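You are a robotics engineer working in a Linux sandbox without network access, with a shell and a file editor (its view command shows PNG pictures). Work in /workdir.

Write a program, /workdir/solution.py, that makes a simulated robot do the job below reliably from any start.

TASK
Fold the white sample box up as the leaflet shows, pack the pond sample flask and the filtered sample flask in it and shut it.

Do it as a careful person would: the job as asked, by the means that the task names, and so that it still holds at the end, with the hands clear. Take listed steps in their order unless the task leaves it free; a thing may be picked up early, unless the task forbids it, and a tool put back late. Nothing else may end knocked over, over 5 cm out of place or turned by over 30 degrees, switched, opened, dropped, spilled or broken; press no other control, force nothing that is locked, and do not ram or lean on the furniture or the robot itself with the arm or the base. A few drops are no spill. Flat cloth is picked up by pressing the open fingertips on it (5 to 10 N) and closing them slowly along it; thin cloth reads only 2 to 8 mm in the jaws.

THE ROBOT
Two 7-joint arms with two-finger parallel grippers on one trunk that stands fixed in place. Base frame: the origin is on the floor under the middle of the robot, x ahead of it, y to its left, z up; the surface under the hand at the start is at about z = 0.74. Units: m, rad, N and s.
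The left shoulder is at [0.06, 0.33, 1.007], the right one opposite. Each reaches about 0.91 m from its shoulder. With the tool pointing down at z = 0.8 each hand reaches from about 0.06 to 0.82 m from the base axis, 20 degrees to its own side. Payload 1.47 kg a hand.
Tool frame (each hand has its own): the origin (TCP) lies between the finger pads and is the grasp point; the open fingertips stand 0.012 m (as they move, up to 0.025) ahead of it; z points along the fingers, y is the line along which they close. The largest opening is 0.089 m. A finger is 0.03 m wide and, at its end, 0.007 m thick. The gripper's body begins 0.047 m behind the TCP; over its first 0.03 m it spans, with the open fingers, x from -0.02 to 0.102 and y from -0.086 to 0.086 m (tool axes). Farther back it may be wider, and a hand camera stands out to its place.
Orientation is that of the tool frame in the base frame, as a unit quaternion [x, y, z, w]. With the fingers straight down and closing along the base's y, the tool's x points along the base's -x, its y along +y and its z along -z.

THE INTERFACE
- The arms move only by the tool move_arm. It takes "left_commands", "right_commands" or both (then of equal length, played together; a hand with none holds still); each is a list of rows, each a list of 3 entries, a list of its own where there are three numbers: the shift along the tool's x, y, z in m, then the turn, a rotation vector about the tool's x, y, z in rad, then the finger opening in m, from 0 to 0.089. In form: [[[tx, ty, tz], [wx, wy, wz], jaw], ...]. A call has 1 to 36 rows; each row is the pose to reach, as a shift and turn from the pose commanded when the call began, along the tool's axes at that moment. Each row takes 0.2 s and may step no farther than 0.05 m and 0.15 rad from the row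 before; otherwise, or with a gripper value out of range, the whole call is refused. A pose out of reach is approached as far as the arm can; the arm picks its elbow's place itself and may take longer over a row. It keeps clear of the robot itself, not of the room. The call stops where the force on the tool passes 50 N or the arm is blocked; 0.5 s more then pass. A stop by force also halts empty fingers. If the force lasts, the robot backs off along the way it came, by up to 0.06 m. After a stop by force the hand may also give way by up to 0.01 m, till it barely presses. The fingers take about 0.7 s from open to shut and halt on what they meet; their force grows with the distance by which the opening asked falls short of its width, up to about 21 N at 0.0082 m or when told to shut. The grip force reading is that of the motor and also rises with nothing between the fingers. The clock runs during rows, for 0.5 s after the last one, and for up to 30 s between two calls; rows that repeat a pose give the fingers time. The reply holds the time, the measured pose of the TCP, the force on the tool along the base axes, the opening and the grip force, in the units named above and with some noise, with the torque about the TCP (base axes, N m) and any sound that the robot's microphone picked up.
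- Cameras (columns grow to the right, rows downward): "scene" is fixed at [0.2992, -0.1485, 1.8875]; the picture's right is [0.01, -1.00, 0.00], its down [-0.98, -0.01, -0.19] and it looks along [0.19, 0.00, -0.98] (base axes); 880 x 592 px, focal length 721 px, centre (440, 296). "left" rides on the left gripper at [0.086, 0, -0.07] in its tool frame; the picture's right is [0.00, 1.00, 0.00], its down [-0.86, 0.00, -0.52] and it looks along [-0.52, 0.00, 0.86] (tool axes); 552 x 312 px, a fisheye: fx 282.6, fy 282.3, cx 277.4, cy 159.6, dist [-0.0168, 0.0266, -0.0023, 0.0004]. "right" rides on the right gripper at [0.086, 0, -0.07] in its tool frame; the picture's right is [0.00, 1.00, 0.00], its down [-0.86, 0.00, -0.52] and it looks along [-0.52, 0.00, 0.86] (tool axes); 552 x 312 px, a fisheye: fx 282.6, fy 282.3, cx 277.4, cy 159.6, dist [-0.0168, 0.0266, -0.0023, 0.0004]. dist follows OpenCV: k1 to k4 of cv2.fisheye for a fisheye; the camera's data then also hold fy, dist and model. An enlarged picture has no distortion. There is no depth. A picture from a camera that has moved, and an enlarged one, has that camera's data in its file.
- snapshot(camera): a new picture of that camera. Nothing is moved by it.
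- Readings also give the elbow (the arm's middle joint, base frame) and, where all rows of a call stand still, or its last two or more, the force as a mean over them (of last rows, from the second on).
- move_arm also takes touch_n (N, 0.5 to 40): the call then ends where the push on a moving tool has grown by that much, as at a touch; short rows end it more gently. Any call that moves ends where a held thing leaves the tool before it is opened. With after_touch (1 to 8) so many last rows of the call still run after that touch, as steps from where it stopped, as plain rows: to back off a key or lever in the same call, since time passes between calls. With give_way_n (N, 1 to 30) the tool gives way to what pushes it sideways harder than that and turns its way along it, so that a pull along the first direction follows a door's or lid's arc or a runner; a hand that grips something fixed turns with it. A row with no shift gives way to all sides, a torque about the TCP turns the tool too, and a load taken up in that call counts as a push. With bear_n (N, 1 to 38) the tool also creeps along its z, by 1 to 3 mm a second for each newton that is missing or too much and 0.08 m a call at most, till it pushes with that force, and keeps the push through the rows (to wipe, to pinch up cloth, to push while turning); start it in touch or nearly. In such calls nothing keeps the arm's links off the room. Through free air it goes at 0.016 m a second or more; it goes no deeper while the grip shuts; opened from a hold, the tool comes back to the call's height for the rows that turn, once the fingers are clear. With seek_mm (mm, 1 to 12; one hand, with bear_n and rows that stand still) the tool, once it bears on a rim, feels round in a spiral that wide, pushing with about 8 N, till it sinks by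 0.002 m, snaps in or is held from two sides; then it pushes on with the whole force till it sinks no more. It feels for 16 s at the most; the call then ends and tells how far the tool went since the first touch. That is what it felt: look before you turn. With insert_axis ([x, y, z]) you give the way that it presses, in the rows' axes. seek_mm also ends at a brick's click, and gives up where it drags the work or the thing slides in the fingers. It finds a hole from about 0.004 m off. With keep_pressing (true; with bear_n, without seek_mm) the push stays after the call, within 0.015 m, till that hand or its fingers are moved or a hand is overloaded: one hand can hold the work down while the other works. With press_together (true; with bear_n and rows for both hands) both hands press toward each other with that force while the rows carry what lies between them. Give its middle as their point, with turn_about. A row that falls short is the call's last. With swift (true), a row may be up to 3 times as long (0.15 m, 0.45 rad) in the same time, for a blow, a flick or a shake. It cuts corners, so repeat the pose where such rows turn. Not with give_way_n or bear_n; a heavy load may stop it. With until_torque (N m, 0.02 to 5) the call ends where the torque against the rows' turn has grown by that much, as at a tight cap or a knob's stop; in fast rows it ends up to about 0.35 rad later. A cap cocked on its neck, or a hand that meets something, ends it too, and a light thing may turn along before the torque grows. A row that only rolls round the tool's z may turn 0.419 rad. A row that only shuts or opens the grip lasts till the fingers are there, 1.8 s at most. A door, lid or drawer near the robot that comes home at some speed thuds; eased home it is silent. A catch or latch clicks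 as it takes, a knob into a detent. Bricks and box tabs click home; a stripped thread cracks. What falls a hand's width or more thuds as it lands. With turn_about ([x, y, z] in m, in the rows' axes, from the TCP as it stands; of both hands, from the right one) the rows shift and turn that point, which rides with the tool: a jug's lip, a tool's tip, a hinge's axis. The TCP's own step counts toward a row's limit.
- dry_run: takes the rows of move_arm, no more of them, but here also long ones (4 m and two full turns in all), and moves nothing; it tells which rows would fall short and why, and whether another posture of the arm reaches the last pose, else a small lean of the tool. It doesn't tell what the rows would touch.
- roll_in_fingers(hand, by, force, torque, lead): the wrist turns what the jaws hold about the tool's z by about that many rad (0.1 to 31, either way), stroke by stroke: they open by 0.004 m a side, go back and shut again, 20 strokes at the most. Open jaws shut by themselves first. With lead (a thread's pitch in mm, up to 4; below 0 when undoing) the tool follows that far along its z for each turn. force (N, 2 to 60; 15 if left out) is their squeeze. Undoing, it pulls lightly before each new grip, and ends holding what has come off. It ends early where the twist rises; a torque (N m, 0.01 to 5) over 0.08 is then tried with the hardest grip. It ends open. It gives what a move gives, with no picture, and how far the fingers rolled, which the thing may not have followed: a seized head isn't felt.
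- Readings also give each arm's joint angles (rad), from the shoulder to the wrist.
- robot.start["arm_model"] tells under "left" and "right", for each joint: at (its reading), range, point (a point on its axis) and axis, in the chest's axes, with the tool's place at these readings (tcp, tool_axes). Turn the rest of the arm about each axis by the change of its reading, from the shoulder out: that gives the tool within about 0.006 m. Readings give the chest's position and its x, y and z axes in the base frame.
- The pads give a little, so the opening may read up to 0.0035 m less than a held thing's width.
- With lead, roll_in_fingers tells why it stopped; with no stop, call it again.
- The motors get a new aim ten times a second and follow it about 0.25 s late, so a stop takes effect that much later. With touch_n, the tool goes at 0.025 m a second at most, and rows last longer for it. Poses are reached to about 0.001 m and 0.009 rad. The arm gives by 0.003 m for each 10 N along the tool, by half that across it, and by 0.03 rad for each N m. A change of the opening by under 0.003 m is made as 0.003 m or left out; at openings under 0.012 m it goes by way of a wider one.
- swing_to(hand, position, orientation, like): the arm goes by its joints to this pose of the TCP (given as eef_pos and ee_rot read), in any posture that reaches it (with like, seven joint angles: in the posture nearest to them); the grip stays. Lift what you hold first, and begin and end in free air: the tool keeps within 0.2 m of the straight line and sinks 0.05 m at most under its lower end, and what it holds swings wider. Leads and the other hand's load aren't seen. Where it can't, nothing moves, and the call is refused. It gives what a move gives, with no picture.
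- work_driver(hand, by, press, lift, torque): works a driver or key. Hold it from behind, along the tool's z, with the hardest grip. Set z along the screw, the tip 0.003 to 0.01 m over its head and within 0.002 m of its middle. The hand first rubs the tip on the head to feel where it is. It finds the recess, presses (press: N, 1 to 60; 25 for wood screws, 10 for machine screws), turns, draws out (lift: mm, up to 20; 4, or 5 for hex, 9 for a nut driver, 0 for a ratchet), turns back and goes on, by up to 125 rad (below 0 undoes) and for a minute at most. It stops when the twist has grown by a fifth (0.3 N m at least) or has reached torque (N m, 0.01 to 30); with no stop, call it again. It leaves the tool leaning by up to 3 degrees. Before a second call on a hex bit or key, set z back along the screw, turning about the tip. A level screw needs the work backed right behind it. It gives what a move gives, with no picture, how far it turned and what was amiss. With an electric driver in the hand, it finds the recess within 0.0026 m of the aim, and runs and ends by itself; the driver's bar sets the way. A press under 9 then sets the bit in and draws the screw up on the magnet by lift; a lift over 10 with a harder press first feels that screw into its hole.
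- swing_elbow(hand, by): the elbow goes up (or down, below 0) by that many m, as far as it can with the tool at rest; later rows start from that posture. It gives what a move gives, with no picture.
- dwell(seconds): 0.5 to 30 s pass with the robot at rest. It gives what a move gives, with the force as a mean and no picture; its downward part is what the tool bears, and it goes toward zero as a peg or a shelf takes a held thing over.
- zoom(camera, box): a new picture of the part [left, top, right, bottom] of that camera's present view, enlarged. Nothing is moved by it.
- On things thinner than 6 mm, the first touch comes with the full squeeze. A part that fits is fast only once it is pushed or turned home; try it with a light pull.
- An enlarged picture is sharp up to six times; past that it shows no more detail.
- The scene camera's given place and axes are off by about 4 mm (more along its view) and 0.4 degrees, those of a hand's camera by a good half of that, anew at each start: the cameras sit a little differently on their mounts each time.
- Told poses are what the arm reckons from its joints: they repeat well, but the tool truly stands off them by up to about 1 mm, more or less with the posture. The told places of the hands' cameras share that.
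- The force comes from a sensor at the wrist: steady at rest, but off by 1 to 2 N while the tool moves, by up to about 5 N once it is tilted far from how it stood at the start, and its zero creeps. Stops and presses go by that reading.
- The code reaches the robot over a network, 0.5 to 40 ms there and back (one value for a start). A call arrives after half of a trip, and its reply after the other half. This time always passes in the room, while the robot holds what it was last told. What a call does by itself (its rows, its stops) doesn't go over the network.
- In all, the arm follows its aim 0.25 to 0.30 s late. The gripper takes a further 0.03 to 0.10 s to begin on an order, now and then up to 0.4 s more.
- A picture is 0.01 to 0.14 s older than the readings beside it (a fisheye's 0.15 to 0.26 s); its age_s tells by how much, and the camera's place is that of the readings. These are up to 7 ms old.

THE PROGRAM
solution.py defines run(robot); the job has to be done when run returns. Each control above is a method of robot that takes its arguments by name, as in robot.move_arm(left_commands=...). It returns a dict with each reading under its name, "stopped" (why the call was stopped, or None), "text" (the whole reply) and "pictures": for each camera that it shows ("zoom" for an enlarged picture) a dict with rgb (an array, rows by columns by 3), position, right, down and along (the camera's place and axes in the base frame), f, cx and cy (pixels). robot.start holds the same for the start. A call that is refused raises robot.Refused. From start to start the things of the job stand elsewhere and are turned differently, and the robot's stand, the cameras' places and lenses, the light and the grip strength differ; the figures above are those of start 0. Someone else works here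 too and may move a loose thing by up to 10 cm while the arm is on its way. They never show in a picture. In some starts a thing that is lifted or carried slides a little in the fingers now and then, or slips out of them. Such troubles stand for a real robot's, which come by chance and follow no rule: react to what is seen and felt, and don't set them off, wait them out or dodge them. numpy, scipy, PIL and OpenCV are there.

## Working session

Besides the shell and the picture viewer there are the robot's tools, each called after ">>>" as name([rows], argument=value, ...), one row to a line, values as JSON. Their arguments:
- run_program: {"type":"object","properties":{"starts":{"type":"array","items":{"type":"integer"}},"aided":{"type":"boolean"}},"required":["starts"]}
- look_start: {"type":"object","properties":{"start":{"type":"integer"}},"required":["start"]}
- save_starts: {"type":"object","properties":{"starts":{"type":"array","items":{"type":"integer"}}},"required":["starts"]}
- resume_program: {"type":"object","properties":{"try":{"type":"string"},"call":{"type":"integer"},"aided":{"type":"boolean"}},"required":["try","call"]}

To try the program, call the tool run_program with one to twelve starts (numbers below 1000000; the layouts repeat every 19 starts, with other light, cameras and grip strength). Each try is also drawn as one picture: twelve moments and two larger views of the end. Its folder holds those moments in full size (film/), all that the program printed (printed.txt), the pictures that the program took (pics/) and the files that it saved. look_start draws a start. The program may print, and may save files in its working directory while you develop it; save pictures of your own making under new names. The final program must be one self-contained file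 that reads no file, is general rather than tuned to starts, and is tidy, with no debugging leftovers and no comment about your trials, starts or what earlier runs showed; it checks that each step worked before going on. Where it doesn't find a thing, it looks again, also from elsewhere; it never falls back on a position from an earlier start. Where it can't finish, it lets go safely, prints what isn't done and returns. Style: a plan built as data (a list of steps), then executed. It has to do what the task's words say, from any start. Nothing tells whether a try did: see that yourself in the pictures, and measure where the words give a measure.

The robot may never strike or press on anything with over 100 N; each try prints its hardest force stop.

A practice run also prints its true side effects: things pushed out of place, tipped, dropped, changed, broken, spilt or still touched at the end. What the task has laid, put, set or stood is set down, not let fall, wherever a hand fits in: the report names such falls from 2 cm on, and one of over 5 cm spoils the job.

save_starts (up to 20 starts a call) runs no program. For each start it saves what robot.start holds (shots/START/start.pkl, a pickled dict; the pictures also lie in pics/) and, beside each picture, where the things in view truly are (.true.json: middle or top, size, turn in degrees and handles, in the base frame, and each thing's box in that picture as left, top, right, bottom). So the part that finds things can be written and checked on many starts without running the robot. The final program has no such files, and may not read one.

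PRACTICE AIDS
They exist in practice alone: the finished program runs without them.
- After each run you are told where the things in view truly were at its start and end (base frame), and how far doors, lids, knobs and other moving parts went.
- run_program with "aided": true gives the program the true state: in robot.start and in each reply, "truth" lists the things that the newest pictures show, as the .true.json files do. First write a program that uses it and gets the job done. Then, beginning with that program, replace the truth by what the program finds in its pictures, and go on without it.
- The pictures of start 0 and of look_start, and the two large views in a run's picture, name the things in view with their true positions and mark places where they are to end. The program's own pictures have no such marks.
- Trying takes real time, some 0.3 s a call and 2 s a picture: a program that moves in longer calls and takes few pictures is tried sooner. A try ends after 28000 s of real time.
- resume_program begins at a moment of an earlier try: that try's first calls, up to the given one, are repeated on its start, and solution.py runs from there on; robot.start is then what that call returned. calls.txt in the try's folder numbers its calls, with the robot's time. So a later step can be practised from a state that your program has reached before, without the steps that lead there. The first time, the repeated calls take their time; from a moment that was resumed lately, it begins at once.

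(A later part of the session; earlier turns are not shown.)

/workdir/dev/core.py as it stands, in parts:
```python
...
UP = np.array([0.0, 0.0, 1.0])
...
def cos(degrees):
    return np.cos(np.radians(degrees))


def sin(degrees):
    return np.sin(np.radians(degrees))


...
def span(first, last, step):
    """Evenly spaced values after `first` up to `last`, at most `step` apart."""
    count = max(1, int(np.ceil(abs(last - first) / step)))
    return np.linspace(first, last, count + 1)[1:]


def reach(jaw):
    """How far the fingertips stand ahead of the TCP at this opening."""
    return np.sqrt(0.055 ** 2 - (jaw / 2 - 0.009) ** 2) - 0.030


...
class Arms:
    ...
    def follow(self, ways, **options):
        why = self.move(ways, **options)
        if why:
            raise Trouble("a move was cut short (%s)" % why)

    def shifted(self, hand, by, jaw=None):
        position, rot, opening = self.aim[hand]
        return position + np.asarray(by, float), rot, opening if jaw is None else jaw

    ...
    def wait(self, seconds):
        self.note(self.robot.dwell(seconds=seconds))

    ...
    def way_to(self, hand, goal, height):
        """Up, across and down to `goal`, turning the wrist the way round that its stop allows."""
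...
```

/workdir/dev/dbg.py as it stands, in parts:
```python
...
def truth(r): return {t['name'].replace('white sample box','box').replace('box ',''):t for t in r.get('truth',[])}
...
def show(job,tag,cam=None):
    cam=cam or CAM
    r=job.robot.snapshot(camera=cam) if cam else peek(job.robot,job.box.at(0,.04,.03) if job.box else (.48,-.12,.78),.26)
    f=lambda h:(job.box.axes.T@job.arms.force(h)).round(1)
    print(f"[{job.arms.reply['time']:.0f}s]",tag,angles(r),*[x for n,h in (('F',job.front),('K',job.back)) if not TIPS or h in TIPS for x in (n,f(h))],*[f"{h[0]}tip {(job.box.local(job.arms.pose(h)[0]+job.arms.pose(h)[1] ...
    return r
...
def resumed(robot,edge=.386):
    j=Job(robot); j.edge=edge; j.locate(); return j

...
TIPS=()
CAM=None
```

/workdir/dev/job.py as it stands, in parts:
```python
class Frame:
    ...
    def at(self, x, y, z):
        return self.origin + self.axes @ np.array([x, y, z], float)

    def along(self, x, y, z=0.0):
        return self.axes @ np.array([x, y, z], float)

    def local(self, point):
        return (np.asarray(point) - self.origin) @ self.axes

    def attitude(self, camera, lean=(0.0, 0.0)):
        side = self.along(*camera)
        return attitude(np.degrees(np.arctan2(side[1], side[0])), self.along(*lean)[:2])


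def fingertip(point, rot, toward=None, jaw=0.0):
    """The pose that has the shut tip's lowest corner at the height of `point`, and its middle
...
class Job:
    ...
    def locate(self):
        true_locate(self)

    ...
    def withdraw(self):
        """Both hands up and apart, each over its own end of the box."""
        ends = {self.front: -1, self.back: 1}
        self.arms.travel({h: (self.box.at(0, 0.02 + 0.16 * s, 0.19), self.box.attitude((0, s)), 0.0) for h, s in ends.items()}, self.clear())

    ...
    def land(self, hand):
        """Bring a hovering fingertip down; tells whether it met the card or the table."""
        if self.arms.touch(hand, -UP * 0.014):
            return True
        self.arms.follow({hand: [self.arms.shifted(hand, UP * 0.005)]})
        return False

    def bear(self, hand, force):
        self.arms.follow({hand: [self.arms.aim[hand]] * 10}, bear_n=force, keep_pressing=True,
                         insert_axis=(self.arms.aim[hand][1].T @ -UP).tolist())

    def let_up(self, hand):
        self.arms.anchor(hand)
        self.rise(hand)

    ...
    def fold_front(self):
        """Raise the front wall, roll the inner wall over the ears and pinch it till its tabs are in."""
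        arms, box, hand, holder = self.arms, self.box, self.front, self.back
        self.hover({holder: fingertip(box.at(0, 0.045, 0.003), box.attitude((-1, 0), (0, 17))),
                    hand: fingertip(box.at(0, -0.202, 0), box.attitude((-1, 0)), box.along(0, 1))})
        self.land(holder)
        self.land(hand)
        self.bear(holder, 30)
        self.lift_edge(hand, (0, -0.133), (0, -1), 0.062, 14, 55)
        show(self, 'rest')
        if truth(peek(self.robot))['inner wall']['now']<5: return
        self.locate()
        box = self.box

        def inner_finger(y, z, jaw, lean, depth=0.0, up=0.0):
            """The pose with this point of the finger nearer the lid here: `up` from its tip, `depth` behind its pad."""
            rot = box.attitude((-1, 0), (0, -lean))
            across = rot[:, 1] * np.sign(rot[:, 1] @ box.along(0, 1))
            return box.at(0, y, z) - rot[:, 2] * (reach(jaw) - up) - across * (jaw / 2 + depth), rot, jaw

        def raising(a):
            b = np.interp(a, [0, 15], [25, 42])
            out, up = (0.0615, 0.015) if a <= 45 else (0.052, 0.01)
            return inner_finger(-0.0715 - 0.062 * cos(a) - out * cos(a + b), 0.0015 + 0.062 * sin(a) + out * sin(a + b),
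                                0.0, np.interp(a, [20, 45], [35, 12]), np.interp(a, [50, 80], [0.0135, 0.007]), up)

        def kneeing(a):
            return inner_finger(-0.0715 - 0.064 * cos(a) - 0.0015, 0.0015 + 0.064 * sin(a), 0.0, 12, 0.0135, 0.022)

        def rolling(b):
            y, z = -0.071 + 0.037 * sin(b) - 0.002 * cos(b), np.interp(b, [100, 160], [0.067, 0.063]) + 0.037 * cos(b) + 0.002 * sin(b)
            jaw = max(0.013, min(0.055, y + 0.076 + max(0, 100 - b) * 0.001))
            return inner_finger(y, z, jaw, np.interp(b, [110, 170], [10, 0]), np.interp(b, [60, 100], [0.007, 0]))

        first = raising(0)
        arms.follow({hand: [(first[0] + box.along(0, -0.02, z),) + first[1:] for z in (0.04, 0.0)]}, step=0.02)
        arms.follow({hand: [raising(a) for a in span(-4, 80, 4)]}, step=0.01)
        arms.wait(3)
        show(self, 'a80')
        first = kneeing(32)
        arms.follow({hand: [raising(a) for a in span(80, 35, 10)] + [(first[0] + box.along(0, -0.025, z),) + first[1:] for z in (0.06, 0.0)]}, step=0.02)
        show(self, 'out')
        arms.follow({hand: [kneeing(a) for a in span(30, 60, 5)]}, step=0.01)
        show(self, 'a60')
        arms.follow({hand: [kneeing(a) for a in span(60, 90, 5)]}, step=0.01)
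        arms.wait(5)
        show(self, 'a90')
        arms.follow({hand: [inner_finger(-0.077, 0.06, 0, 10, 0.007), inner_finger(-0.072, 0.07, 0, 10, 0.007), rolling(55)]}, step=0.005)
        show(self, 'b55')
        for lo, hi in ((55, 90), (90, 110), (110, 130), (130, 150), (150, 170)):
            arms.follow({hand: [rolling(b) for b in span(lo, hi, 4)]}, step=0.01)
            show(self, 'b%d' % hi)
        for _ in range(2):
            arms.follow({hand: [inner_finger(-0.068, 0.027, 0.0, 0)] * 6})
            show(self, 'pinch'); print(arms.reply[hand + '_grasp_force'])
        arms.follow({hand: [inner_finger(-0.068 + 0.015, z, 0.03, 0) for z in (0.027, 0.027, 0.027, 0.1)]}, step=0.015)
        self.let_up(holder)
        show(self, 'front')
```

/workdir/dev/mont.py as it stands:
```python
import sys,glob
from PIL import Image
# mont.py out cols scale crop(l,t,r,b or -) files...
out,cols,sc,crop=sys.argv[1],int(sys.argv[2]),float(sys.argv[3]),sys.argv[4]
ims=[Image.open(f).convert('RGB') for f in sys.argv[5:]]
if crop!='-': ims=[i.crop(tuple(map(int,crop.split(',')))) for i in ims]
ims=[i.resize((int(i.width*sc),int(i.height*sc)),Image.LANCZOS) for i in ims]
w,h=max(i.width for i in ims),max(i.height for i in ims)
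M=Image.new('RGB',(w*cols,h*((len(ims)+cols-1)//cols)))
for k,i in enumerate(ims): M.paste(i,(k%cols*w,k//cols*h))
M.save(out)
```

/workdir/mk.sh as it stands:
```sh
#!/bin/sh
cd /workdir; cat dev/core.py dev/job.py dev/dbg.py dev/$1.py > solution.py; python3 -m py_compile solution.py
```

View /tmp/m.png

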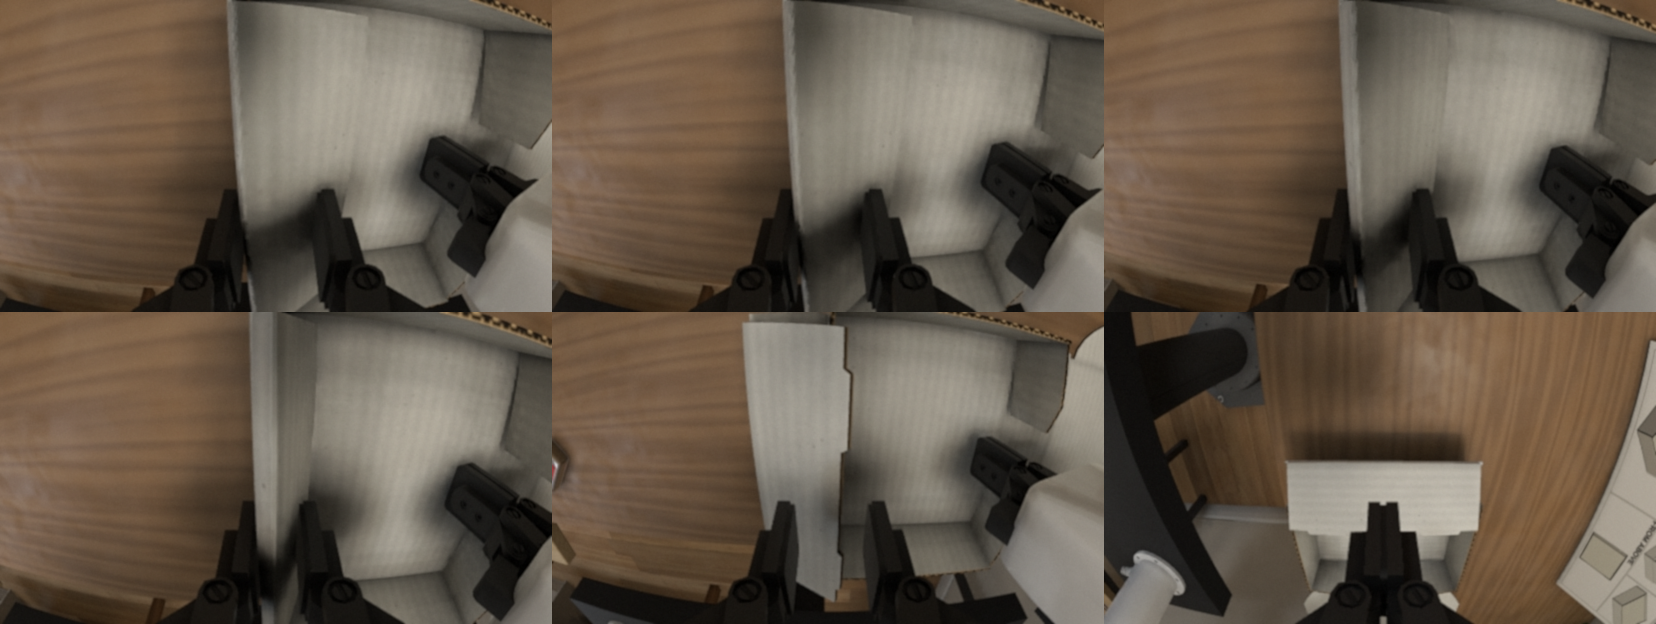

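```bash
cd /workdir && python3 - <<'E'
s=open('dev/job.py').read()
a=s.index("        show(self, 'rest')\n")
new='''        show(self, 'rest')
        self.locate()
        self.roll_front()

    def roll_front(self):
        arms, box, hand, holder = self.arms, self.box, self.front, self.back

        def inner_finger(y, z, jaw, lean, depth=0.0, up=0.0):
            """The pose with this point of the finger nearer the lid here: `up` from its tip, `depth` behind its pad."""
            rot = box.attitude((-1, 0), (0, -lean))
            across = rot[:, 1] * np.sign(rot[:, 1] @ box.along(0, 1))
            return box.at(0, y, z) - rot[:, 2] * (reach(jaw) - up) - across * (jaw / 2 + depth), rot, jaw

        def raising(a):
            b = np.interp(a, [0, 15], [25, 42])
            out, up = (0.0615, 0.015) if a <= 45 else (0.052, 0.01)
            return inner_finger(-0.0715 - 0.062 * cos(a) - out * cos(a + b), 0.0015 + 0.062 * sin(a) + out * sin(a + b),
                                0.0, np.interp(a, [20, 45], [35, 12]), np.interp(a, [50, 80], [0.0135, 0.007]), up)

        def rolling(b):
            y, z = -0.071 + 0.037 * sin(b) - 0.002 * cos(b), np.interp(b, [100, 160], [0.067, 0.063]) + 0.037 * cos(b) + 0.002 * sin(b)
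            jaw = max(0.013, min(0.055, y + 0.076 + max(0, 100 - b) * 0.001))
            return inner_finger(y, z, jaw, np.interp(b, [110, 170], [10, 0]), np.interp(b, [60, 100], [0.007, 0]))

        first = raising(0)
        arms.follow({hand: [(first[0] + box.along(0, -0.02, z),) + first[1:] for z in (0.04, 0.0)]}, step=0.02)
        arms.follow({hand: [raising(a) for a in span(-4, 88, 4)]}, step=0.01)
        arms.wait(3)
        show(self, 'a88')
        arms.follow({hand: [rolling(55)]}, step=0.005)
        show(self, 'b55')
        for lo, hi in ((55, 90), (90, 110), (110, 130), (130, 170)):
            arms.follow({hand: [rolling(b) for b in span(lo, hi, 4)]}, step=0.01)
            show(self, 'b%d' % hi)
        for _ in range(5):
            arms.follow({hand: [inner_finger(-0.068, 0.027, 0.0, 0)] * 6})
            show(self, 'pinch'); print(arms.reply[hand + '_grasp_force'])
        arms.follow({hand: [inner_finger(-0.068 + 0.015, z, 0.03, 0) for z in (0.027, 0.027, 0.027, 0.1)]}, step=0.015)
        self.let_up(holder)
        show(self, 'front')
'''
open('dev/job.py','w').write(s[:a]+new)
E
cat > dev/t3.py <<'E'
HIDE=('RBE','LBE','LS'); TIPS=('left',); CAM='left'
def run(robot):
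    j=resumed(robot)
    j.roll_front()
    j.withdraw(); show(j,'end')
E
./mk.sh t3
```

```text
(no output)
```

>>> resume_program(try="027_start1", call=157, aided=true)

```text
start 1: the program ran to its end; ended at 363 s after 32 calls; force stops 0; side effects: none; picture: runs/028_start1/film.png
truly, at the start (base frame, m): white sample box middle [0.579, -0.029, 0.741], turned 144.0 degrees; pond sample flask middle [0.485, 0.226, 0.749], turned 130.0 degrees; white sample box inside top [0.578, -0.03, 0.743], turned 144.0 degrees; filtered sample flask middle [0.749, 0.177, 0.749], turned -43.0 degrees; white sample box lid middle [0.464, -0.189, 0.741], turned to -0.0 degrees (shut 90.0, open 0.0); white sample box right lid wing middle [0.377, -0.131, 0.741], turned to 0.0 degrees (shut 90.0, open 0.0); white sample box back wall middle [0.52, -0.111, 0.741], turned to -0.0 degrees (shut 90.0, open 0.0); white sample box right back ear middle [0.428, -0.041, 0.741], turned to 0.0 degrees (shut 90.0, open 0.0); white sample box lid flap middle [0.411, -0.263, 0.741], turned to -0.0 degrees (shut 90.0, open 0.0); white sample box left lid wing middle [0.547, -0.252, 0.741], turned to 0.0 degrees (shut 90.0, open 0.0); white sample box right side middle [0.484, 0.039, 0.741], turned to -0.0 degrees (shut 90.0, open 0.0); white sample box left back ear middle [0.616, -0.175, 0.741], turned to 0.0 degrees (shut 90.0, open 0.0); white sample box left side middle [0.673, -0.096, 0.741], turned to -0.0 degrees (shut 90.0, open 0.0); white sample box front wall middle [0.638, 0.054, 0.741], turned to -0.0 degrees (shut 90.0, open 0.0); white sample box right front ear middle [0.541, 0.118, 0.741], turned to -0.0 degrees (shut 90.0, open 0.0); white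 sample box wall top middle [0.657, 0.081, 0.741], turned to -0.0 degrees (shut 90.0, open 0.0)
truly, at the end (base frame, m): white sample box middle [0.509, -0.164, 0.741], turned 180.0 degrees; pond sample flask middle [0.485, 0.226, 0.749], turned 130.0 degrees; white sample box inside top [0.509, -0.166, 0.743], turned 180.0 degrees; filtered sample flask middle [0.749, 0.177, 0.749], turned -43.0 degrees; white sample box inner wall middle [0.509, -0.08, 0.808], turned to 72.4 degrees (shut 90.0, open 0.0); white sample box wall top middle [0.509, -0.055, 0.791], turned to 27.7 degrees (shut 90.0, open 0.0); white sample box front wall middle [0.509, -0.074, 0.765], turned to 51.2 degrees (shut 90.0, open 0.0); white sample box left front ear middle [0.569, -0.094, 0.774], turned to 86.7 degrees (shut 90.0, open 0.0); white sample box right front ear middle [0.45, -0.094, 0.773], turned to 85.9 degrees (shut 90.0, open 0.0); white sample box lid middle [0.509, -0.361, 0.742], turned to -0.0 degrees (shut 90.0, open 0.0); white sample box left back ear middle [0.569, -0.234, 0.774], turned to 86.0 degrees (shut 90.0, open 0.0); white sample box right back ear middle [0.45, -0.234, 0.773], turned to 86.0 degrees (shut 90.0, open 0.0); white sample box back wall middle [0.509, -0.265, 0.742], turned to 0.0 degrees (shut 90.0, open 0.0); white sample box left lid wing middle [0.613, -0.365, 0.742], turned to 0.1 degrees (shut 90.0, open 0.0); white sample box right lid wing middle [0.404, -0.365, 0.742], turned to 0.1 degrees (shut 90.0, open 0.0); white sample box lid flap middle [0.509, -0.453, 0.742], turned to 0.1 degrees (shut 90.0, open 0.0)
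truly, parts that move: white sample box lid turns from 90 (shut) to 0 (open) degrees: -0 at the start, -0.2 to 0.2 on the way, -0 at the end; white sample box right lid wing turns from 90 (shut) to 0 (open) degrees: 0 at the start, 0 to 0.1 on the way, 0.1 at the end; white sample box back wall turns from 90 (shut) to 0 (open) degrees: -0 at the start, -0.3 to 0.2 on the way, 0 at the end; white sample box right back ear turns from 90 (shut) to 0 (open) degrees: 0 at the start, -23.8 to 146 on the way, 86 at the end; white sample box lid flap turns from 90 (shut) to 0 (open) degrees: -0 at the start, -0 to 0.1 on the way, 0.1 at the end; white sample box left lid wing turns from 90 (shut) to 0 (open) degrees: 0 at the start, 0 to 0.1 on the way, 0.1 at the end; white sample box right side turns from 90 (shut) to 0 (open) degrees: -0 at the start, -0.1 to 144.9 on the way, 86.7 at the end; white sample box left back ear turns from 90 (shut) to 0 (open) degrees: 0 at the start, -13.6 to 145.4 on the way, 86 at the end
[333s] a88 RS=83 RFE=89 LFE=89 FW=89 WT=10 IW=44 @0.509,-0.164 -180 F [-0.3 -0.5  1.8] ltip [  1 -44  92] err [1 0 0] j0
[335s] b55 RS=83 RFE=91 LFE=91 FW=90 WT=9 IW=43 @0.509,-0.164 -180 F [ 0.5 -0.3  1.9] ltip [  1 -75  84] err [1 0 0] j55
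[338s] b90 RS=82 RFE=92 LFE=92 FW=91 WT=14 IW=71 @0.510,-0.164 -180 F [ 0.1 -0.7  3.4] ltip [  1 -61  65] err [1 0 1] j52
[340s] b110 RS=82 RFE=92 LFE=92 FW=91 WT=14 IW=95 @0.510,-0.164 -180 F [ 0.4 -0.4  3.6] ltip [  1 -54  53] err [1 1 1] j40
[342s] b130 RS=82 RFE=91 LFE=91 FW=90 WT=12 IW=105 @0.510,-0.164 -180 F [ 3.8 -1.3 13.7] ltip [  0 -55  50] err [0 3 9] j37
[344s] b170 RS=83 RFE=90 LFE=90 FW=90 WT=17 IW=113 @0.510,-0.164 -180 F [ 7.5 -0.4 27.9] ltip [  0 -59  47] err [ 1  9 20] j28
[346s] pinch RS=84 RFE=90 LFE=90 FW=90 WT=19 IW=117 @0.510,-0.164 -180 F [ 7.7 -1.8 27.3] ltip [  0 -61  45] err [ 1  7 18] j26
24.8
[348s] pinch RS=85 RFE=90 LFE=90 FW=90 WT=25 IW=119 @0.510,-0.164 -180 F [ 6.6 -1.5 24.1] ltip [  0 -62  42] err [ 0  6 15] j23
24.4
[349s] pinch RS=86 RFE=90 LFE=90 FW=90 WT=32 IW=122 @0.510,-0.164 -180 F [ 5.4 -1.7 20.4] ltip [  0 -64  38] err [ 0  4 12] j19
19.6
[351s] pinch RS=87 RFE=90 LFE=90 FW=90 WT=45 IW=124 @0.510,-0.164 180 F [ 4.4 -2.7 16. ] ltip [  0 -66  35] err [0 2 8] j14
16.9
[353s] pinch RS=88 RFE=90 LFE=90 FW=90 WT=57 IW=122 @0.510,-0.164 180 F [ 4.5 -5.  14. ] ltip [  0 -68  33] err [0 0 6] j9
21.8
   !! hands 20 mm apart at 0/4
[357s] front RS=87 RFE=86 LFE=87 FW=51 WT=28 IW=72 @0.509,-0.164 180 F [ 0.1  0.1 -0.2] ltip [  0 -67  99] err [ 0  1 -1] j30
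   !! hands 16 mm apart at 0/17
[363s] end RFE=86 LFE=87 FW=51 WT=28 IW=72 @0.509,-0.164 180 F [-0.1  0.  -0.2] ltip [   0 -140  166] err [0 0 0] j0
```

```bash
cd /workdir && tail -34 runs/028_start1/calls.txt | tr '\n' ';'; cat > dev/t4.py <<'E'
HIDE=('RBE','LBE','LS'); TIPS=('left',); CAM='left'
def run(robot):
    j=resumed(robot); arms=j.arms; box=j.box; hand='left'
    def inner_finger(y, z, jaw, lean, depth=0.0, up=0.0):
        rot = box.attitude((-1, 0), (0, -lean))
        across = rot[:, 1] * np.sign(rot[:, 1] @ box.along(0, 1))
        return box.at(0, y, z) - rot[:, 2] * (reach(jaw) - up) - across * (jaw / 2 + depth), rot, jaw
    arms.aim[hand]=inner_finger(-0.068, 0.027, 0.0, 0)
    for z in (.027,.027,.024,.021,.018,.015):
        arms.follow({hand: [inner_finger(-0.068, z, 0.0, 0)] * 6})
        show(j, 'pinch'); print(arms.reply[hand + '_grasp_force'])
    arms.follow({hand: [inner_finger(-0.068 + 0.015, z, 0.03, 0) for z in (0.027, 0.027, 0.027, 0.1)]}, step=0.015)
    show(j,'open')
E
./mk.sh t4
```

```text
156 320.5 s zoom;157 320.5 s zoom;158 320.5 s snapshot;159 320.6 s zoom;160 323.5 s move_arm;161 329.6 s move_arm;162 333.1 s dwell;163 333.1 s snapshot;164 335.1 s move_arm;165 335.1 s snapshot;166 338.0 s move_arm;167 338.0 s snapshot;168 340.1 s move_arm;169 340.1 s snapshot;170 341.6 s move_arm;171 341.6 s snapshot;172 344.2 s move_arm;173 344.2 s snapshot;174 345.9 s move_arm;175 345.9 s snapshot;176 347.7 s move_arm;177 347.7 s snapshot;178 349.4 s move_arm;179 349.4 s snapshot;180 351.2 s move_arm;181 351.2 s snapshot;182 353.0 s move_arm;183 353.0 s snapshot;184 356.1 s move_arm;185 357.3 s move_arm;186 357.3 s snapshot;187 362.0 s move_arm;188 362.7 s move_arm;189 362.7 s snapshot;
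```

>>> resume_program(try="028_start1", call=183, aided=true)

```text
start 1: the program ran to its end; ended at 366 s after 16 calls; force stops 0; side effects: sample box is still touched; picture: runs/029_start1/film.png
truly, at the start (base frame, m): white sample box middle [0.579, -0.029, 0.741], turned 144.0 degrees; pond sample flask middle [0.485, 0.226, 0.749], turned 130.0 degrees; white sample box inside top [0.578, -0.03, 0.743], turned 144.0 degrees; filtered sample flask middle [0.749, 0.177, 0.749], turned -43.0 degrees; white sample box lid middle [0.464, -0.189, 0.741], turned to -0.0 degrees (shut 90.0, open 0.0); white sample box right lid wing middle [0.377, -0.131, 0.741], turned to 0.0 degrees (shut 90.0, open 0.0); white sample box back wall middle [0.52, -0.111, 0.741], turned to -0.0 degrees (shut 90.0, open 0.0); white sample box right back ear middle [0.428, -0.041, 0.741], turned to 0.0 degrees (shut 90.0, open 0.0); white sample box lid flap middle [0.411, -0.263, 0.741], turned to -0.0 degrees (shut 90.0, open 0.0); white sample box left lid wing middle [0.547, -0.252, 0.741], turned to 0.0 degrees (shut 90.0, open 0.0); white sample box right side middle [0.484, 0.039, 0.741], turned to -0.0 degrees (shut 90.0, open 0.0); white sample box left back ear middle [0.616, -0.175, 0.741], turned to 0.0 degrees (shut 90.0, open 0.0); white sample box left side middle [0.673, -0.096, 0.741], turned to -0.0 degrees (shut 90.0, open 0.0); white sample box front wall middle [0.638, 0.054, 0.741], turned to -0.0 degrees (shut 90.0, open 0.0); white sample box right front ear middle [0.541, 0.118, 0.741], turned to -0.0 degrees (shut 90.0, open 0.0); white sample box wall top middle [0.657, 0.081, 0.741], turned to -0.0 degrees (shut 90.0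, open 0.0)
truly, at the end (base frame, m): white sample box middle [0.51, -0.164, 0.741], turned 180.0 degrees; pond sample flask middle [0.485, 0.226, 0.749], turned 130.0 degrees; white sample box inside top [0.51, -0.166, 0.743], turned 180.0 degrees; filtered sample flask middle [0.749, 0.177, 0.749], turned -43.0 degrees; white sample box back wall middle [0.51, -0.265, 0.741], turned to 0.2 degrees (shut 90.0, open 0.0); white sample box inner wall middle [0.511, -0.082, 0.805], turned to 72.6 degrees (shut 90.0, open 0.0); white sample box right back ear middle [0.452, -0.234, 0.773], turned to 86.0 degrees (shut 90.0, open 0.0); white sample box left back ear middle [0.571, -0.234, 0.774], turned to 86.0 degrees (shut 90.0, open 0.0); white sample box wall top middle [0.511, -0.055, 0.791], turned to 34.0 degrees (shut 90.0, open 0.0); white sample box front wall middle [0.511, -0.074, 0.765], turned to 51.7 degrees (shut 90.0, open 0.0); white sample box right side middle [0.422, -0.164, 0.771], turned to 86.7 degrees (shut 90.0, open 0.0); white sample box left side middle [0.6, -0.164, 0.771], turned to 84.5 degrees (shut 90.0, open 0.0); white sample box right front ear middle [0.452, -0.093, 0.773], turned to 86.0 degrees (shut 90.0, open 0.0); white sample box left front ear middle [0.571, -0.094, 0.774], turned to 86.7 degrees (shut 90.0, open 0.0); white sample box lid middle [0.51, -0.361, 0.742], turned to -0.2 degrees (shut 90.0, open 0.0); white sample box right lid wing middle [0.406, -0.364, 0.742], turned to 0.1 degrees (shut 90.0, open 0.0)
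truly, parts that move: white sample box lid turns from 90 (shut) to 0 (open) degrees: -0 at the start, -0.2 to -0 on the way, -0.2 at the end; white sample box right lid wing turns from 90 (shut) to 0 (open) degrees: 0 at the start, 0 to 0.1 on the way, 0.1 at the end; white sample box back wall turns from 90 (shut) to 0 (open) degrees: -0 at the start, -0 to 0.2 on the way, 0.2 at the end; white sample box right back ear turns from 90 (shut) to 0 (open) degrees: 0 at the start, 0 to 86 on the way, 86 at the end; white sample box lid flap turns from 90 (shut) to 0 (open) degrees: -0 at the start, -0 to -0 on the way, -0 at the end; white sample box left lid wing turns from 90 (shut) to 0 (open) degrees: 0 at the start, 0 to 0 on the way, 0 at the end; white sample box right side turns from 90 (shut) to 0 (open) degrees: -0 at the start, -0 to 87.9 on the way, 86.7 at the end; white sample box left back ear turns from 90 (shut) to 0 (open) degrees: 0 at the start, 0 to 86 on the way, 86 at the end
[355s] pinch RS=88 RFE=90 LFE=90 FW=90 WT=59 IW=120 @0.510,-0.164 180 F [ 3.4 -5.2 12.6] ltip [  1 -68  33] err [1 0 6] j9
21.1
[356s] pinch RS=88 RFE=90 LFE=90 FW=90 WT=59 IW=120 @0.510,-0.164 180 F [ 3.3 -5.  12.5] ltip [  1 -68  33] err [1 0 6] j9
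21.3
[358s] pinch RS=88 RFE=90 LFE=90 FW=90 WT=60 IW=120 @0.510,-0.164 180 F [ 5.  -6.3 16.5] ltip [  1 -68  32] err [1 0 9] j9
21.4
[360s] pinch RS=88 RFE=90 LFE=90 FW=90 WT=60 IW=120 @0.510,-0.164 180 F [ 7.2 -8.5 21.4] ltip [  1 -68  32] err [ 1  0 12] j9
21.5
[362s] pinch RS=88 RFE=90 LFE=90 FW=90 WT=60 IW=119 @0.510,-0.164 180 F [  9.4 -10.7  26.2] ltip [  1 -68  32] err [ 1  0 15] j9
21.3
[364s] pinch RS=88 RFE=90 LFE=90 FW=90 WT=61 IW=119 @0.510,-0.164 180 F [ 10.9 -12.4  30.1] ltip [  0 -68  32] err [ 0  0 18] j9
20.9
[366s] open RS=87 RFE=86 LFE=87 FW=52 WT=34 IW=73 @0.510,-0.164 180 F [-0.1 -0.2 -0.8] ltip [  2 -67  98] err [ 2  1 -2] j30
```

```bash
cd /workdir && cat > dev/t4.py <<'E'
HIDE=('RBE','LBE','LS'); TIPS=('left',); CAM='left'
def run(robot):
    j=resumed(robot); arms=j.arms; box=j.box; hand='left'
    r=robot.snapshot(camera='left')
    for k,t in truth(r).items():
        if 'pivot' in t or k=='box': print(k,{a:(np.round(box.local(v)*1000,1).tolist() if a in('pivot','centre') else v) for a,v in t.items() if a in('pivot','centre','now','size')})
    j.let_up('right')
    arms.follow({'right':[arms.shifted('right',UP*.07)]})
    g=(box.at(0.02,.13,.07),box.attitude((0,-1),(0,0)),0.0)
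    g=(box.at(0.0,.13,.09),box.attitude((0,1),(0,10)),0.06)
    arms.follow({'right':arms.way_to('right',g,.74+.12)+[g]})
    r=robot.snapshot(camera='right')
    robot.zoom(camera='right',box=[176,150,376,300])
    for k,t in truth(r).items():
        if 'pivot' in t or k=='box': print(k,{a:(np.round(box.local(v)*1000,1).tolist() if a in('pivot','centre') else v) for a,v in t.items() if a in('pivot','centre','now','size')})
E
./mk.sh t4; python3 - <<'E'
import json
t=json.load(open('/workdir/shots/1/pics/000_scene.true.json'))['things']
for x in t:
    if any(k in x['name'] for k in('inner','wall top','front wall','right front ear','right side')) or x['name']=='white sample box' or 'inside' in x['name']: print(x)
E
```

```text
{'name': 'white sample box', 'centre': [0.579, -0.029, 0.741], 'size': [0.173, 0.143, 0.003], 'yaw': 144.0, 'tilt': 0, 'foot_top_z': [0.74, 0.743], 'box': [394, 243, 486, 344]}
{'name': 'white sample box inside', 'top': [0.578, -0.03, 0.743], 'size': [0.146, 0.106], 'yaw': 144.0}
{'name': 'white sample box right side', 'centre': [0.484, 0.039, 0.741], 'moves': 'turns', 'axis': [0.58, 0.81, 0.0], 'pivot': [0.508, 0.022, 0.741], 'now': -0.0, 'shut_open': [90.0, 0.0], 'box': [407, 333, 490, 376]}
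{'name': 'white sample box front wall', 'centre': [0.638, 0.054, 0.741], 'moves': 'turns', 'axis': [0.81, -0.58, 0.0], 'pivot': [0.62, 0.03, 0.741], 'now': -0.0, 'shut_open': [90.0, 0.0], 'box': [361, 252, 405, 349]}
{'name': 'white sample box right front ear', 'centre': [0.541, 0.118, 0.741], 'handles': [[0.558, 0.134, 0.741]], 'moves': 'turns', 'axis': [0.81, -0.58, 0.0], 'pivot': [0.523, 0.095, 0.741], 'now': -0.0, 'shut_open': [90.0, 0.0], 'box': [373, 345, 411, 378]}
{'name': 'white sample box wall top', 'centre': [0.657, 0.081, 0.741], 'moves': 'turns', 'axis': [0.81, -0.58, 0.0], 'pivot': [0.655, 0.078, 0.741], 'now': -0.0, 'shut_open': [90.0, 0.0], 'box': [358, 258, 371, 347]}
```

>>> resume_program(try="028_start1", call=183, aided=true)

```text
start 1: the program ran to its end; ended at 360 s after 8 calls; force stops 0; side effects: sample box front is still touched; sample box inner is still touched; picture: runs/030_start1/film.png
truly, at the start (base frame, m): white sample box middle [0.579, -0.029, 0.741], turned 144.0 degrees; pond sample flask middle [0.485, 0.226, 0.749], turned 130.0 degrees; white sample box inside top [0.578, -0.03, 0.743], turned 144.0 degrees; filtered sample flask middle [0.749, 0.177, 0.749], turned -43.0 degrees; white sample box lid middle [0.464, -0.189, 0.741], turned to -0.0 degrees (shut 90.0, open 0.0); white sample box right lid wing middle [0.377, -0.131, 0.741], turned to 0.0 degrees (shut 90.0, open 0.0); white sample box back wall middle [0.52, -0.111, 0.741], turned to -0.0 degrees (shut 90.0, open 0.0); white sample box right back ear middle [0.428, -0.041, 0.741], turned to 0.0 degrees (shut 90.0, open 0.0); white sample box lid flap middle [0.411, -0.263, 0.741], turned to -0.0 degrees (shut 90.0, open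 0.0); white sample box left lid wing middle [0.547, -0.252, 0.741], turned to 0.0 degrees (shut 90.0, open 0.0); white sample box right side middle [0.484, 0.039, 0.741], turned to -0.0 degrees (shut 90.0, open 0.0); white sample box left back ear middle [0.616, -0.175, 0.741], turned to 0.0 degrees (shut 90.0, open 0.0); white sample box left side middle [0.673, -0.096, 0.741], turned to -0.0 degrees (shut 90.0, open 0.0); white sample box front wall middle [0.638, 0.054, 0.741], turned to -0.0 degrees (shut 90.0, open 0.0); white sample box right front ear middle [0.541, 0.118, 0.741], turned to -0.0 degrees (shut 90.0, open 0.0); white sample box wall top middle [0.657, 0.081, 0.741], turned to -0.0 degrees (shut 90.0, open 0.0)
truly, at the end (base frame, m): white sample box middle [0.511, -0.165, 0.741], turned -180.0 degrees; pond sample flask middle [0.485, 0.226, 0.749], turned 130.0 degrees; white sample box inside top [0.511, -0.167, 0.743], turned -180.0 degrees; filtered sample flask middle [0.749, 0.177, 0.749], turned -43.0 degrees; white sample box wall top middle [0.511, -0.097, 0.802], turned to 59.7 degrees (shut 90.0, open 0.0); white sample box inner wall middle [0.511, -0.1, 0.775], turned to 119.8 degrees (shut 90.0, open 0.0); white sample box front wall middle [0.511, -0.093, 0.771], turned to 90.4 degrees (shut 90.0, open 0.0); white sample box right front ear middle [0.453, -0.097, 0.772], turned to 90.0 degrees (shut 90.0, open 0.0); white sample box left front ear middle [0.569, -0.096, 0.772], turned to 90.0 degrees (shut 90.0, open 0.0); white sample box back wall middle [0.511, -0.266, 0.742], turned to 0.0 degrees (shut 90.0, open 0.0); white sample box right back ear middle [0.453, -0.235, 0.772], turned to 86.0 degrees (shut 90.0, open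 0.0); white sample box left back ear middle [0.569, -0.235, 0.772], turned to 86.0 degrees (shut 90.0, open 0.0); white sample box lid middle [0.511, -0.362, 0.742], turned to -0.0 degrees (shut 90.0, open 0.0); white sample box right side middle [0.423, -0.165, 0.771], turned to 87.8 degrees (shut 90.0, open 0.0); white sample box left side middle [0.599, -0.165, 0.771], turned to 87.8 degrees (shut 90.0, open 0.0); white sample box right lid wing middle [0.407, -0.366, 0.742], turned to 0.1 degrees (shut 90.0, open 0.0)
truly, parts that move: white sample box lid turns from 90 (shut) to 0 (open) degrees: -0 at the start, -0.2 to -0 on the way, -0 at the end; white sample box right lid wing turns from 90 (shut) to 0 (open) degrees: 0 at the start, 0 to 0.1 on the way, 0.1 at the end; white sample box back wall turns from 90 (shut) to 0 (open) degrees: -0 at the start, -0 to 0.2 on the way, 0 at the end; white sample box right back ear turns from 90 (shut) to 0 (open) degrees: 0 at the start, 0 to 86 on the way, 86 at the end; white sample box lid flap turns from 90 (shut) to 0 (open) degrees: -0 at the start, -0 to -0 on the way, -0 at the end; white sample box left lid wing turns from 90 (shut) to 0 (open) degrees: 0 at the start, 0 to 0.1 on the way, 0.1 at the end; white sample box right side turns from 90 (shut) to 0 (open) degrees: -0 at the start, -0 to 87.8 on the way, 87.8 at the end; white sample box left back ear turns from 90 (shut) to 0 (open) degrees: 0 at the start, 0 to 86 on the way, 86 at the end
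box {'centre': [0.0, 0.0, 1.0], 'size': [0.173, 0.143, 0.003]}
wall top {'centre': [0.0, -68.0, 62.0], 'pivot': [0.0, -71.0, 60.0], 'now': 57.2}
inner wall {'centre': [0.0, -65.0, 35.0], 'pivot': [0.0, -66.0, 64.0], 'now': 121.8}
front wall {'centre': [0.0, -72.0, 31.0], 'pivot': [0.0, -72.0, 1.0], 'now': 90.5}
back wall {'centre': [-0.0, 101.0, 1.0], 'pivot': [-0.0, 71.0, 1.0], 'now': 0.2}
right back ear {'centre': [58.0, 70.0, 32.0], 'pivot': [88.0, 68.0, 32.0], 'now': 86.0}
left back ear {'centre': [-58.0, 70.0, 32.0], 'pivot': [-88.0, 68.0, 32.0], 'now': 86.0}
left front ear {'centre': [-58.0, -68.0, 32.0], 'pivot': [-88.0, -68.0, 32.0], 'now': 90.0}
right side {'centre': [88.0, 0.0, 31.0], 'pivot': [86.0, 0.0, 1.0], 'now': 87.5}
left side {'centre': [-88.0, -0.0, 31.0], 'pivot': [-87.0, -0.0, 1.0], 'now': 87.5}
lid {'centre': [-0.0, 197.0, 2.0], 'pivot': [-0.0, 130.0, 2.0], 'now': -0.2}
right lid wing {'centre': [104.0, 200.0, 2.0], 'pivot': [82.0, 197.0, 2.0], 'now': 0.1}
left lid wing {'centre': [-104.0, 200.0, 2.0], 'pivot': [-82.0, 197.0, 2.0], 'now': 0.1}
   !! hands 20 mm apart at 2/16
box {'centre': [-1.0, 1.0, 1.0], 'size': [0.173, 0.143, 0.003]}
wall top {'centre': [-1.0, -67.0, 62.0], 'pivot': [-1.0, -70.0, 60.0], 'now': 59.7}
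inner wall {'centre': [-1.0, -64.0, 35.0], 'pivot': [-1.0, -64.0, 64.0], 'now': 119.8}
front wall {'centre': [-1.0, -71.0, 31.0], 'pivot': [-1.0, -71.0, 1.0], 'now': 90.4}
left front ear {'centre': [-59.0, -68.0, 32.0], 'pivot': [-88.0, -68.0, 32.0], 'now': 90.0}
back wall {'centre': [-1.0, 102.0, 2.0], 'pivot': [-1.0, 72.0, 2.0], 'now': 0.0}
right back ear {'centre': [57.0, 71.0, 32.0], 'pivot': [87.0, 69.0, 32.0], 'now': 86.0}
left back ear {'centre': [-59.0, 71.0, 32.0], 'pivot': [-89.0, 69.0, 32.0], 'now': 86.0}
lid {'centre': [-1.0, 198.0, 2.0], 'pivot': [-1.0, 131.0, 2.0], 'now': -0.0}
right side {'centre': [87.0, 1.0, 31.0], 'pivot': [86.0, 1.0, 1.0], 'now': 87.8}
left side {'centre': [-89.0, 1.0, 31.0], 'pivot': [-87.0, 1.0, 1.0], 'now': 87.8}
right lid wing {'centre': [103.0, 202.0, 2.0], 'pivot': [81.0, 198.0, 2.0], 'now': 0.1}
left lid wing {'centre': [-105.0, 201.0, 2.0], 'pivot': [-83.0, 198.0, 2.0], 'now': 0.1}
```

```bash
cd /workdir && ls runs/030_start1/pics | tail; python3 dev/mont.py /tmp/m.png 2 1.4 - $(ls runs/030_start1/pics/*_right.png | tail -1) $(ls runs/030_start1/pics/*_zoom.png | tail -1) $(ls runs/030_start1/pics/*_left.png | tail -1)
```

```text
223_scene.json
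223_scene.png
224_zoom.json
224_zoom.png
225_left.json
225_left.png
229_right.json
229_right.png
230_zoom.json
230_zoom.png
```

View /tmp/m.png

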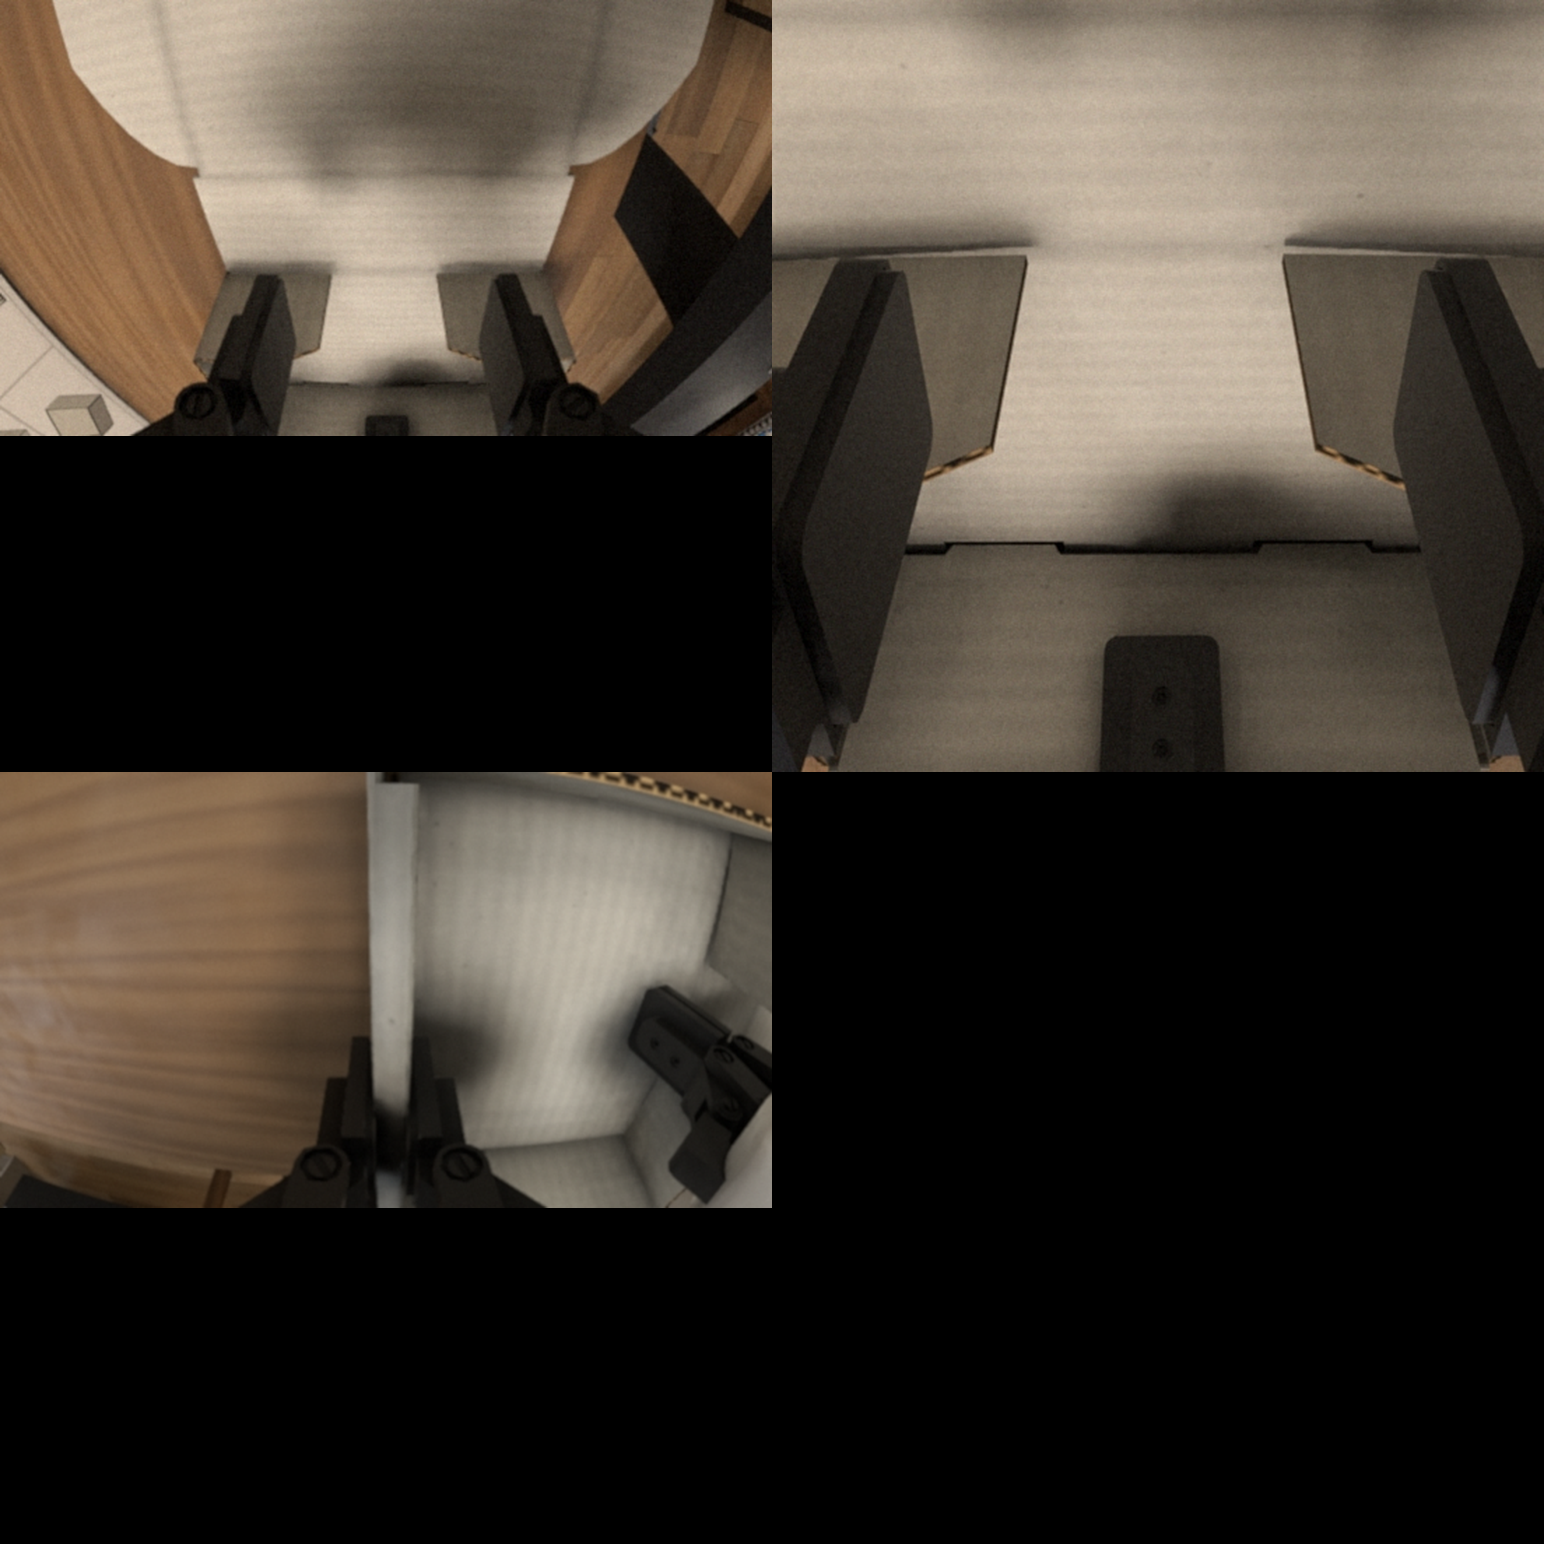

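```bash
cd /workdir && cat > dev/t4.py <<'E'
HIDE=('RBE','LBE','LS'); TIPS=('left','right'); CAM='left'
def run(robot):
    j=resumed(robot); arms=j.arms; box=j.box; hand='left'
    j.let_up('right')
    arms.follow({'right':[arms.shifted('right',UP*.06+box.along(0,.04))]})
    g=fingertip(box.at(0.072,-.064,.075),box.attitude((0,1),(28,0)))
    mid=fingertip(box.at(0.08,.06,.09),box.attitude((0,1),(28,0)))
    arms.follow({'right':arms.way_to('right',mid,.74+.1)+[mid,(g[0]+UP*.01,)+g[1:],g]})
    print(j.land('right')); show(j,'landed')
    for f in (20,35):
        j.bear('right',f); show(j,'bear')
    for jaw in (.005,.009):
        arms.follow({hand:[arms.shifted(hand,[0,0,0],jaw)]*8}); show(j,'light'); print(arms.reply['left_grasp_force'])
    arms.follow({hand:[arms.shifted(hand,[0,0,0],.03)]*5}); show(j,'open')
    j.let_up('right'); show(j,'up')
    print(arms.heard)
E
./mk.sh t4
```

```text
(no output)
```

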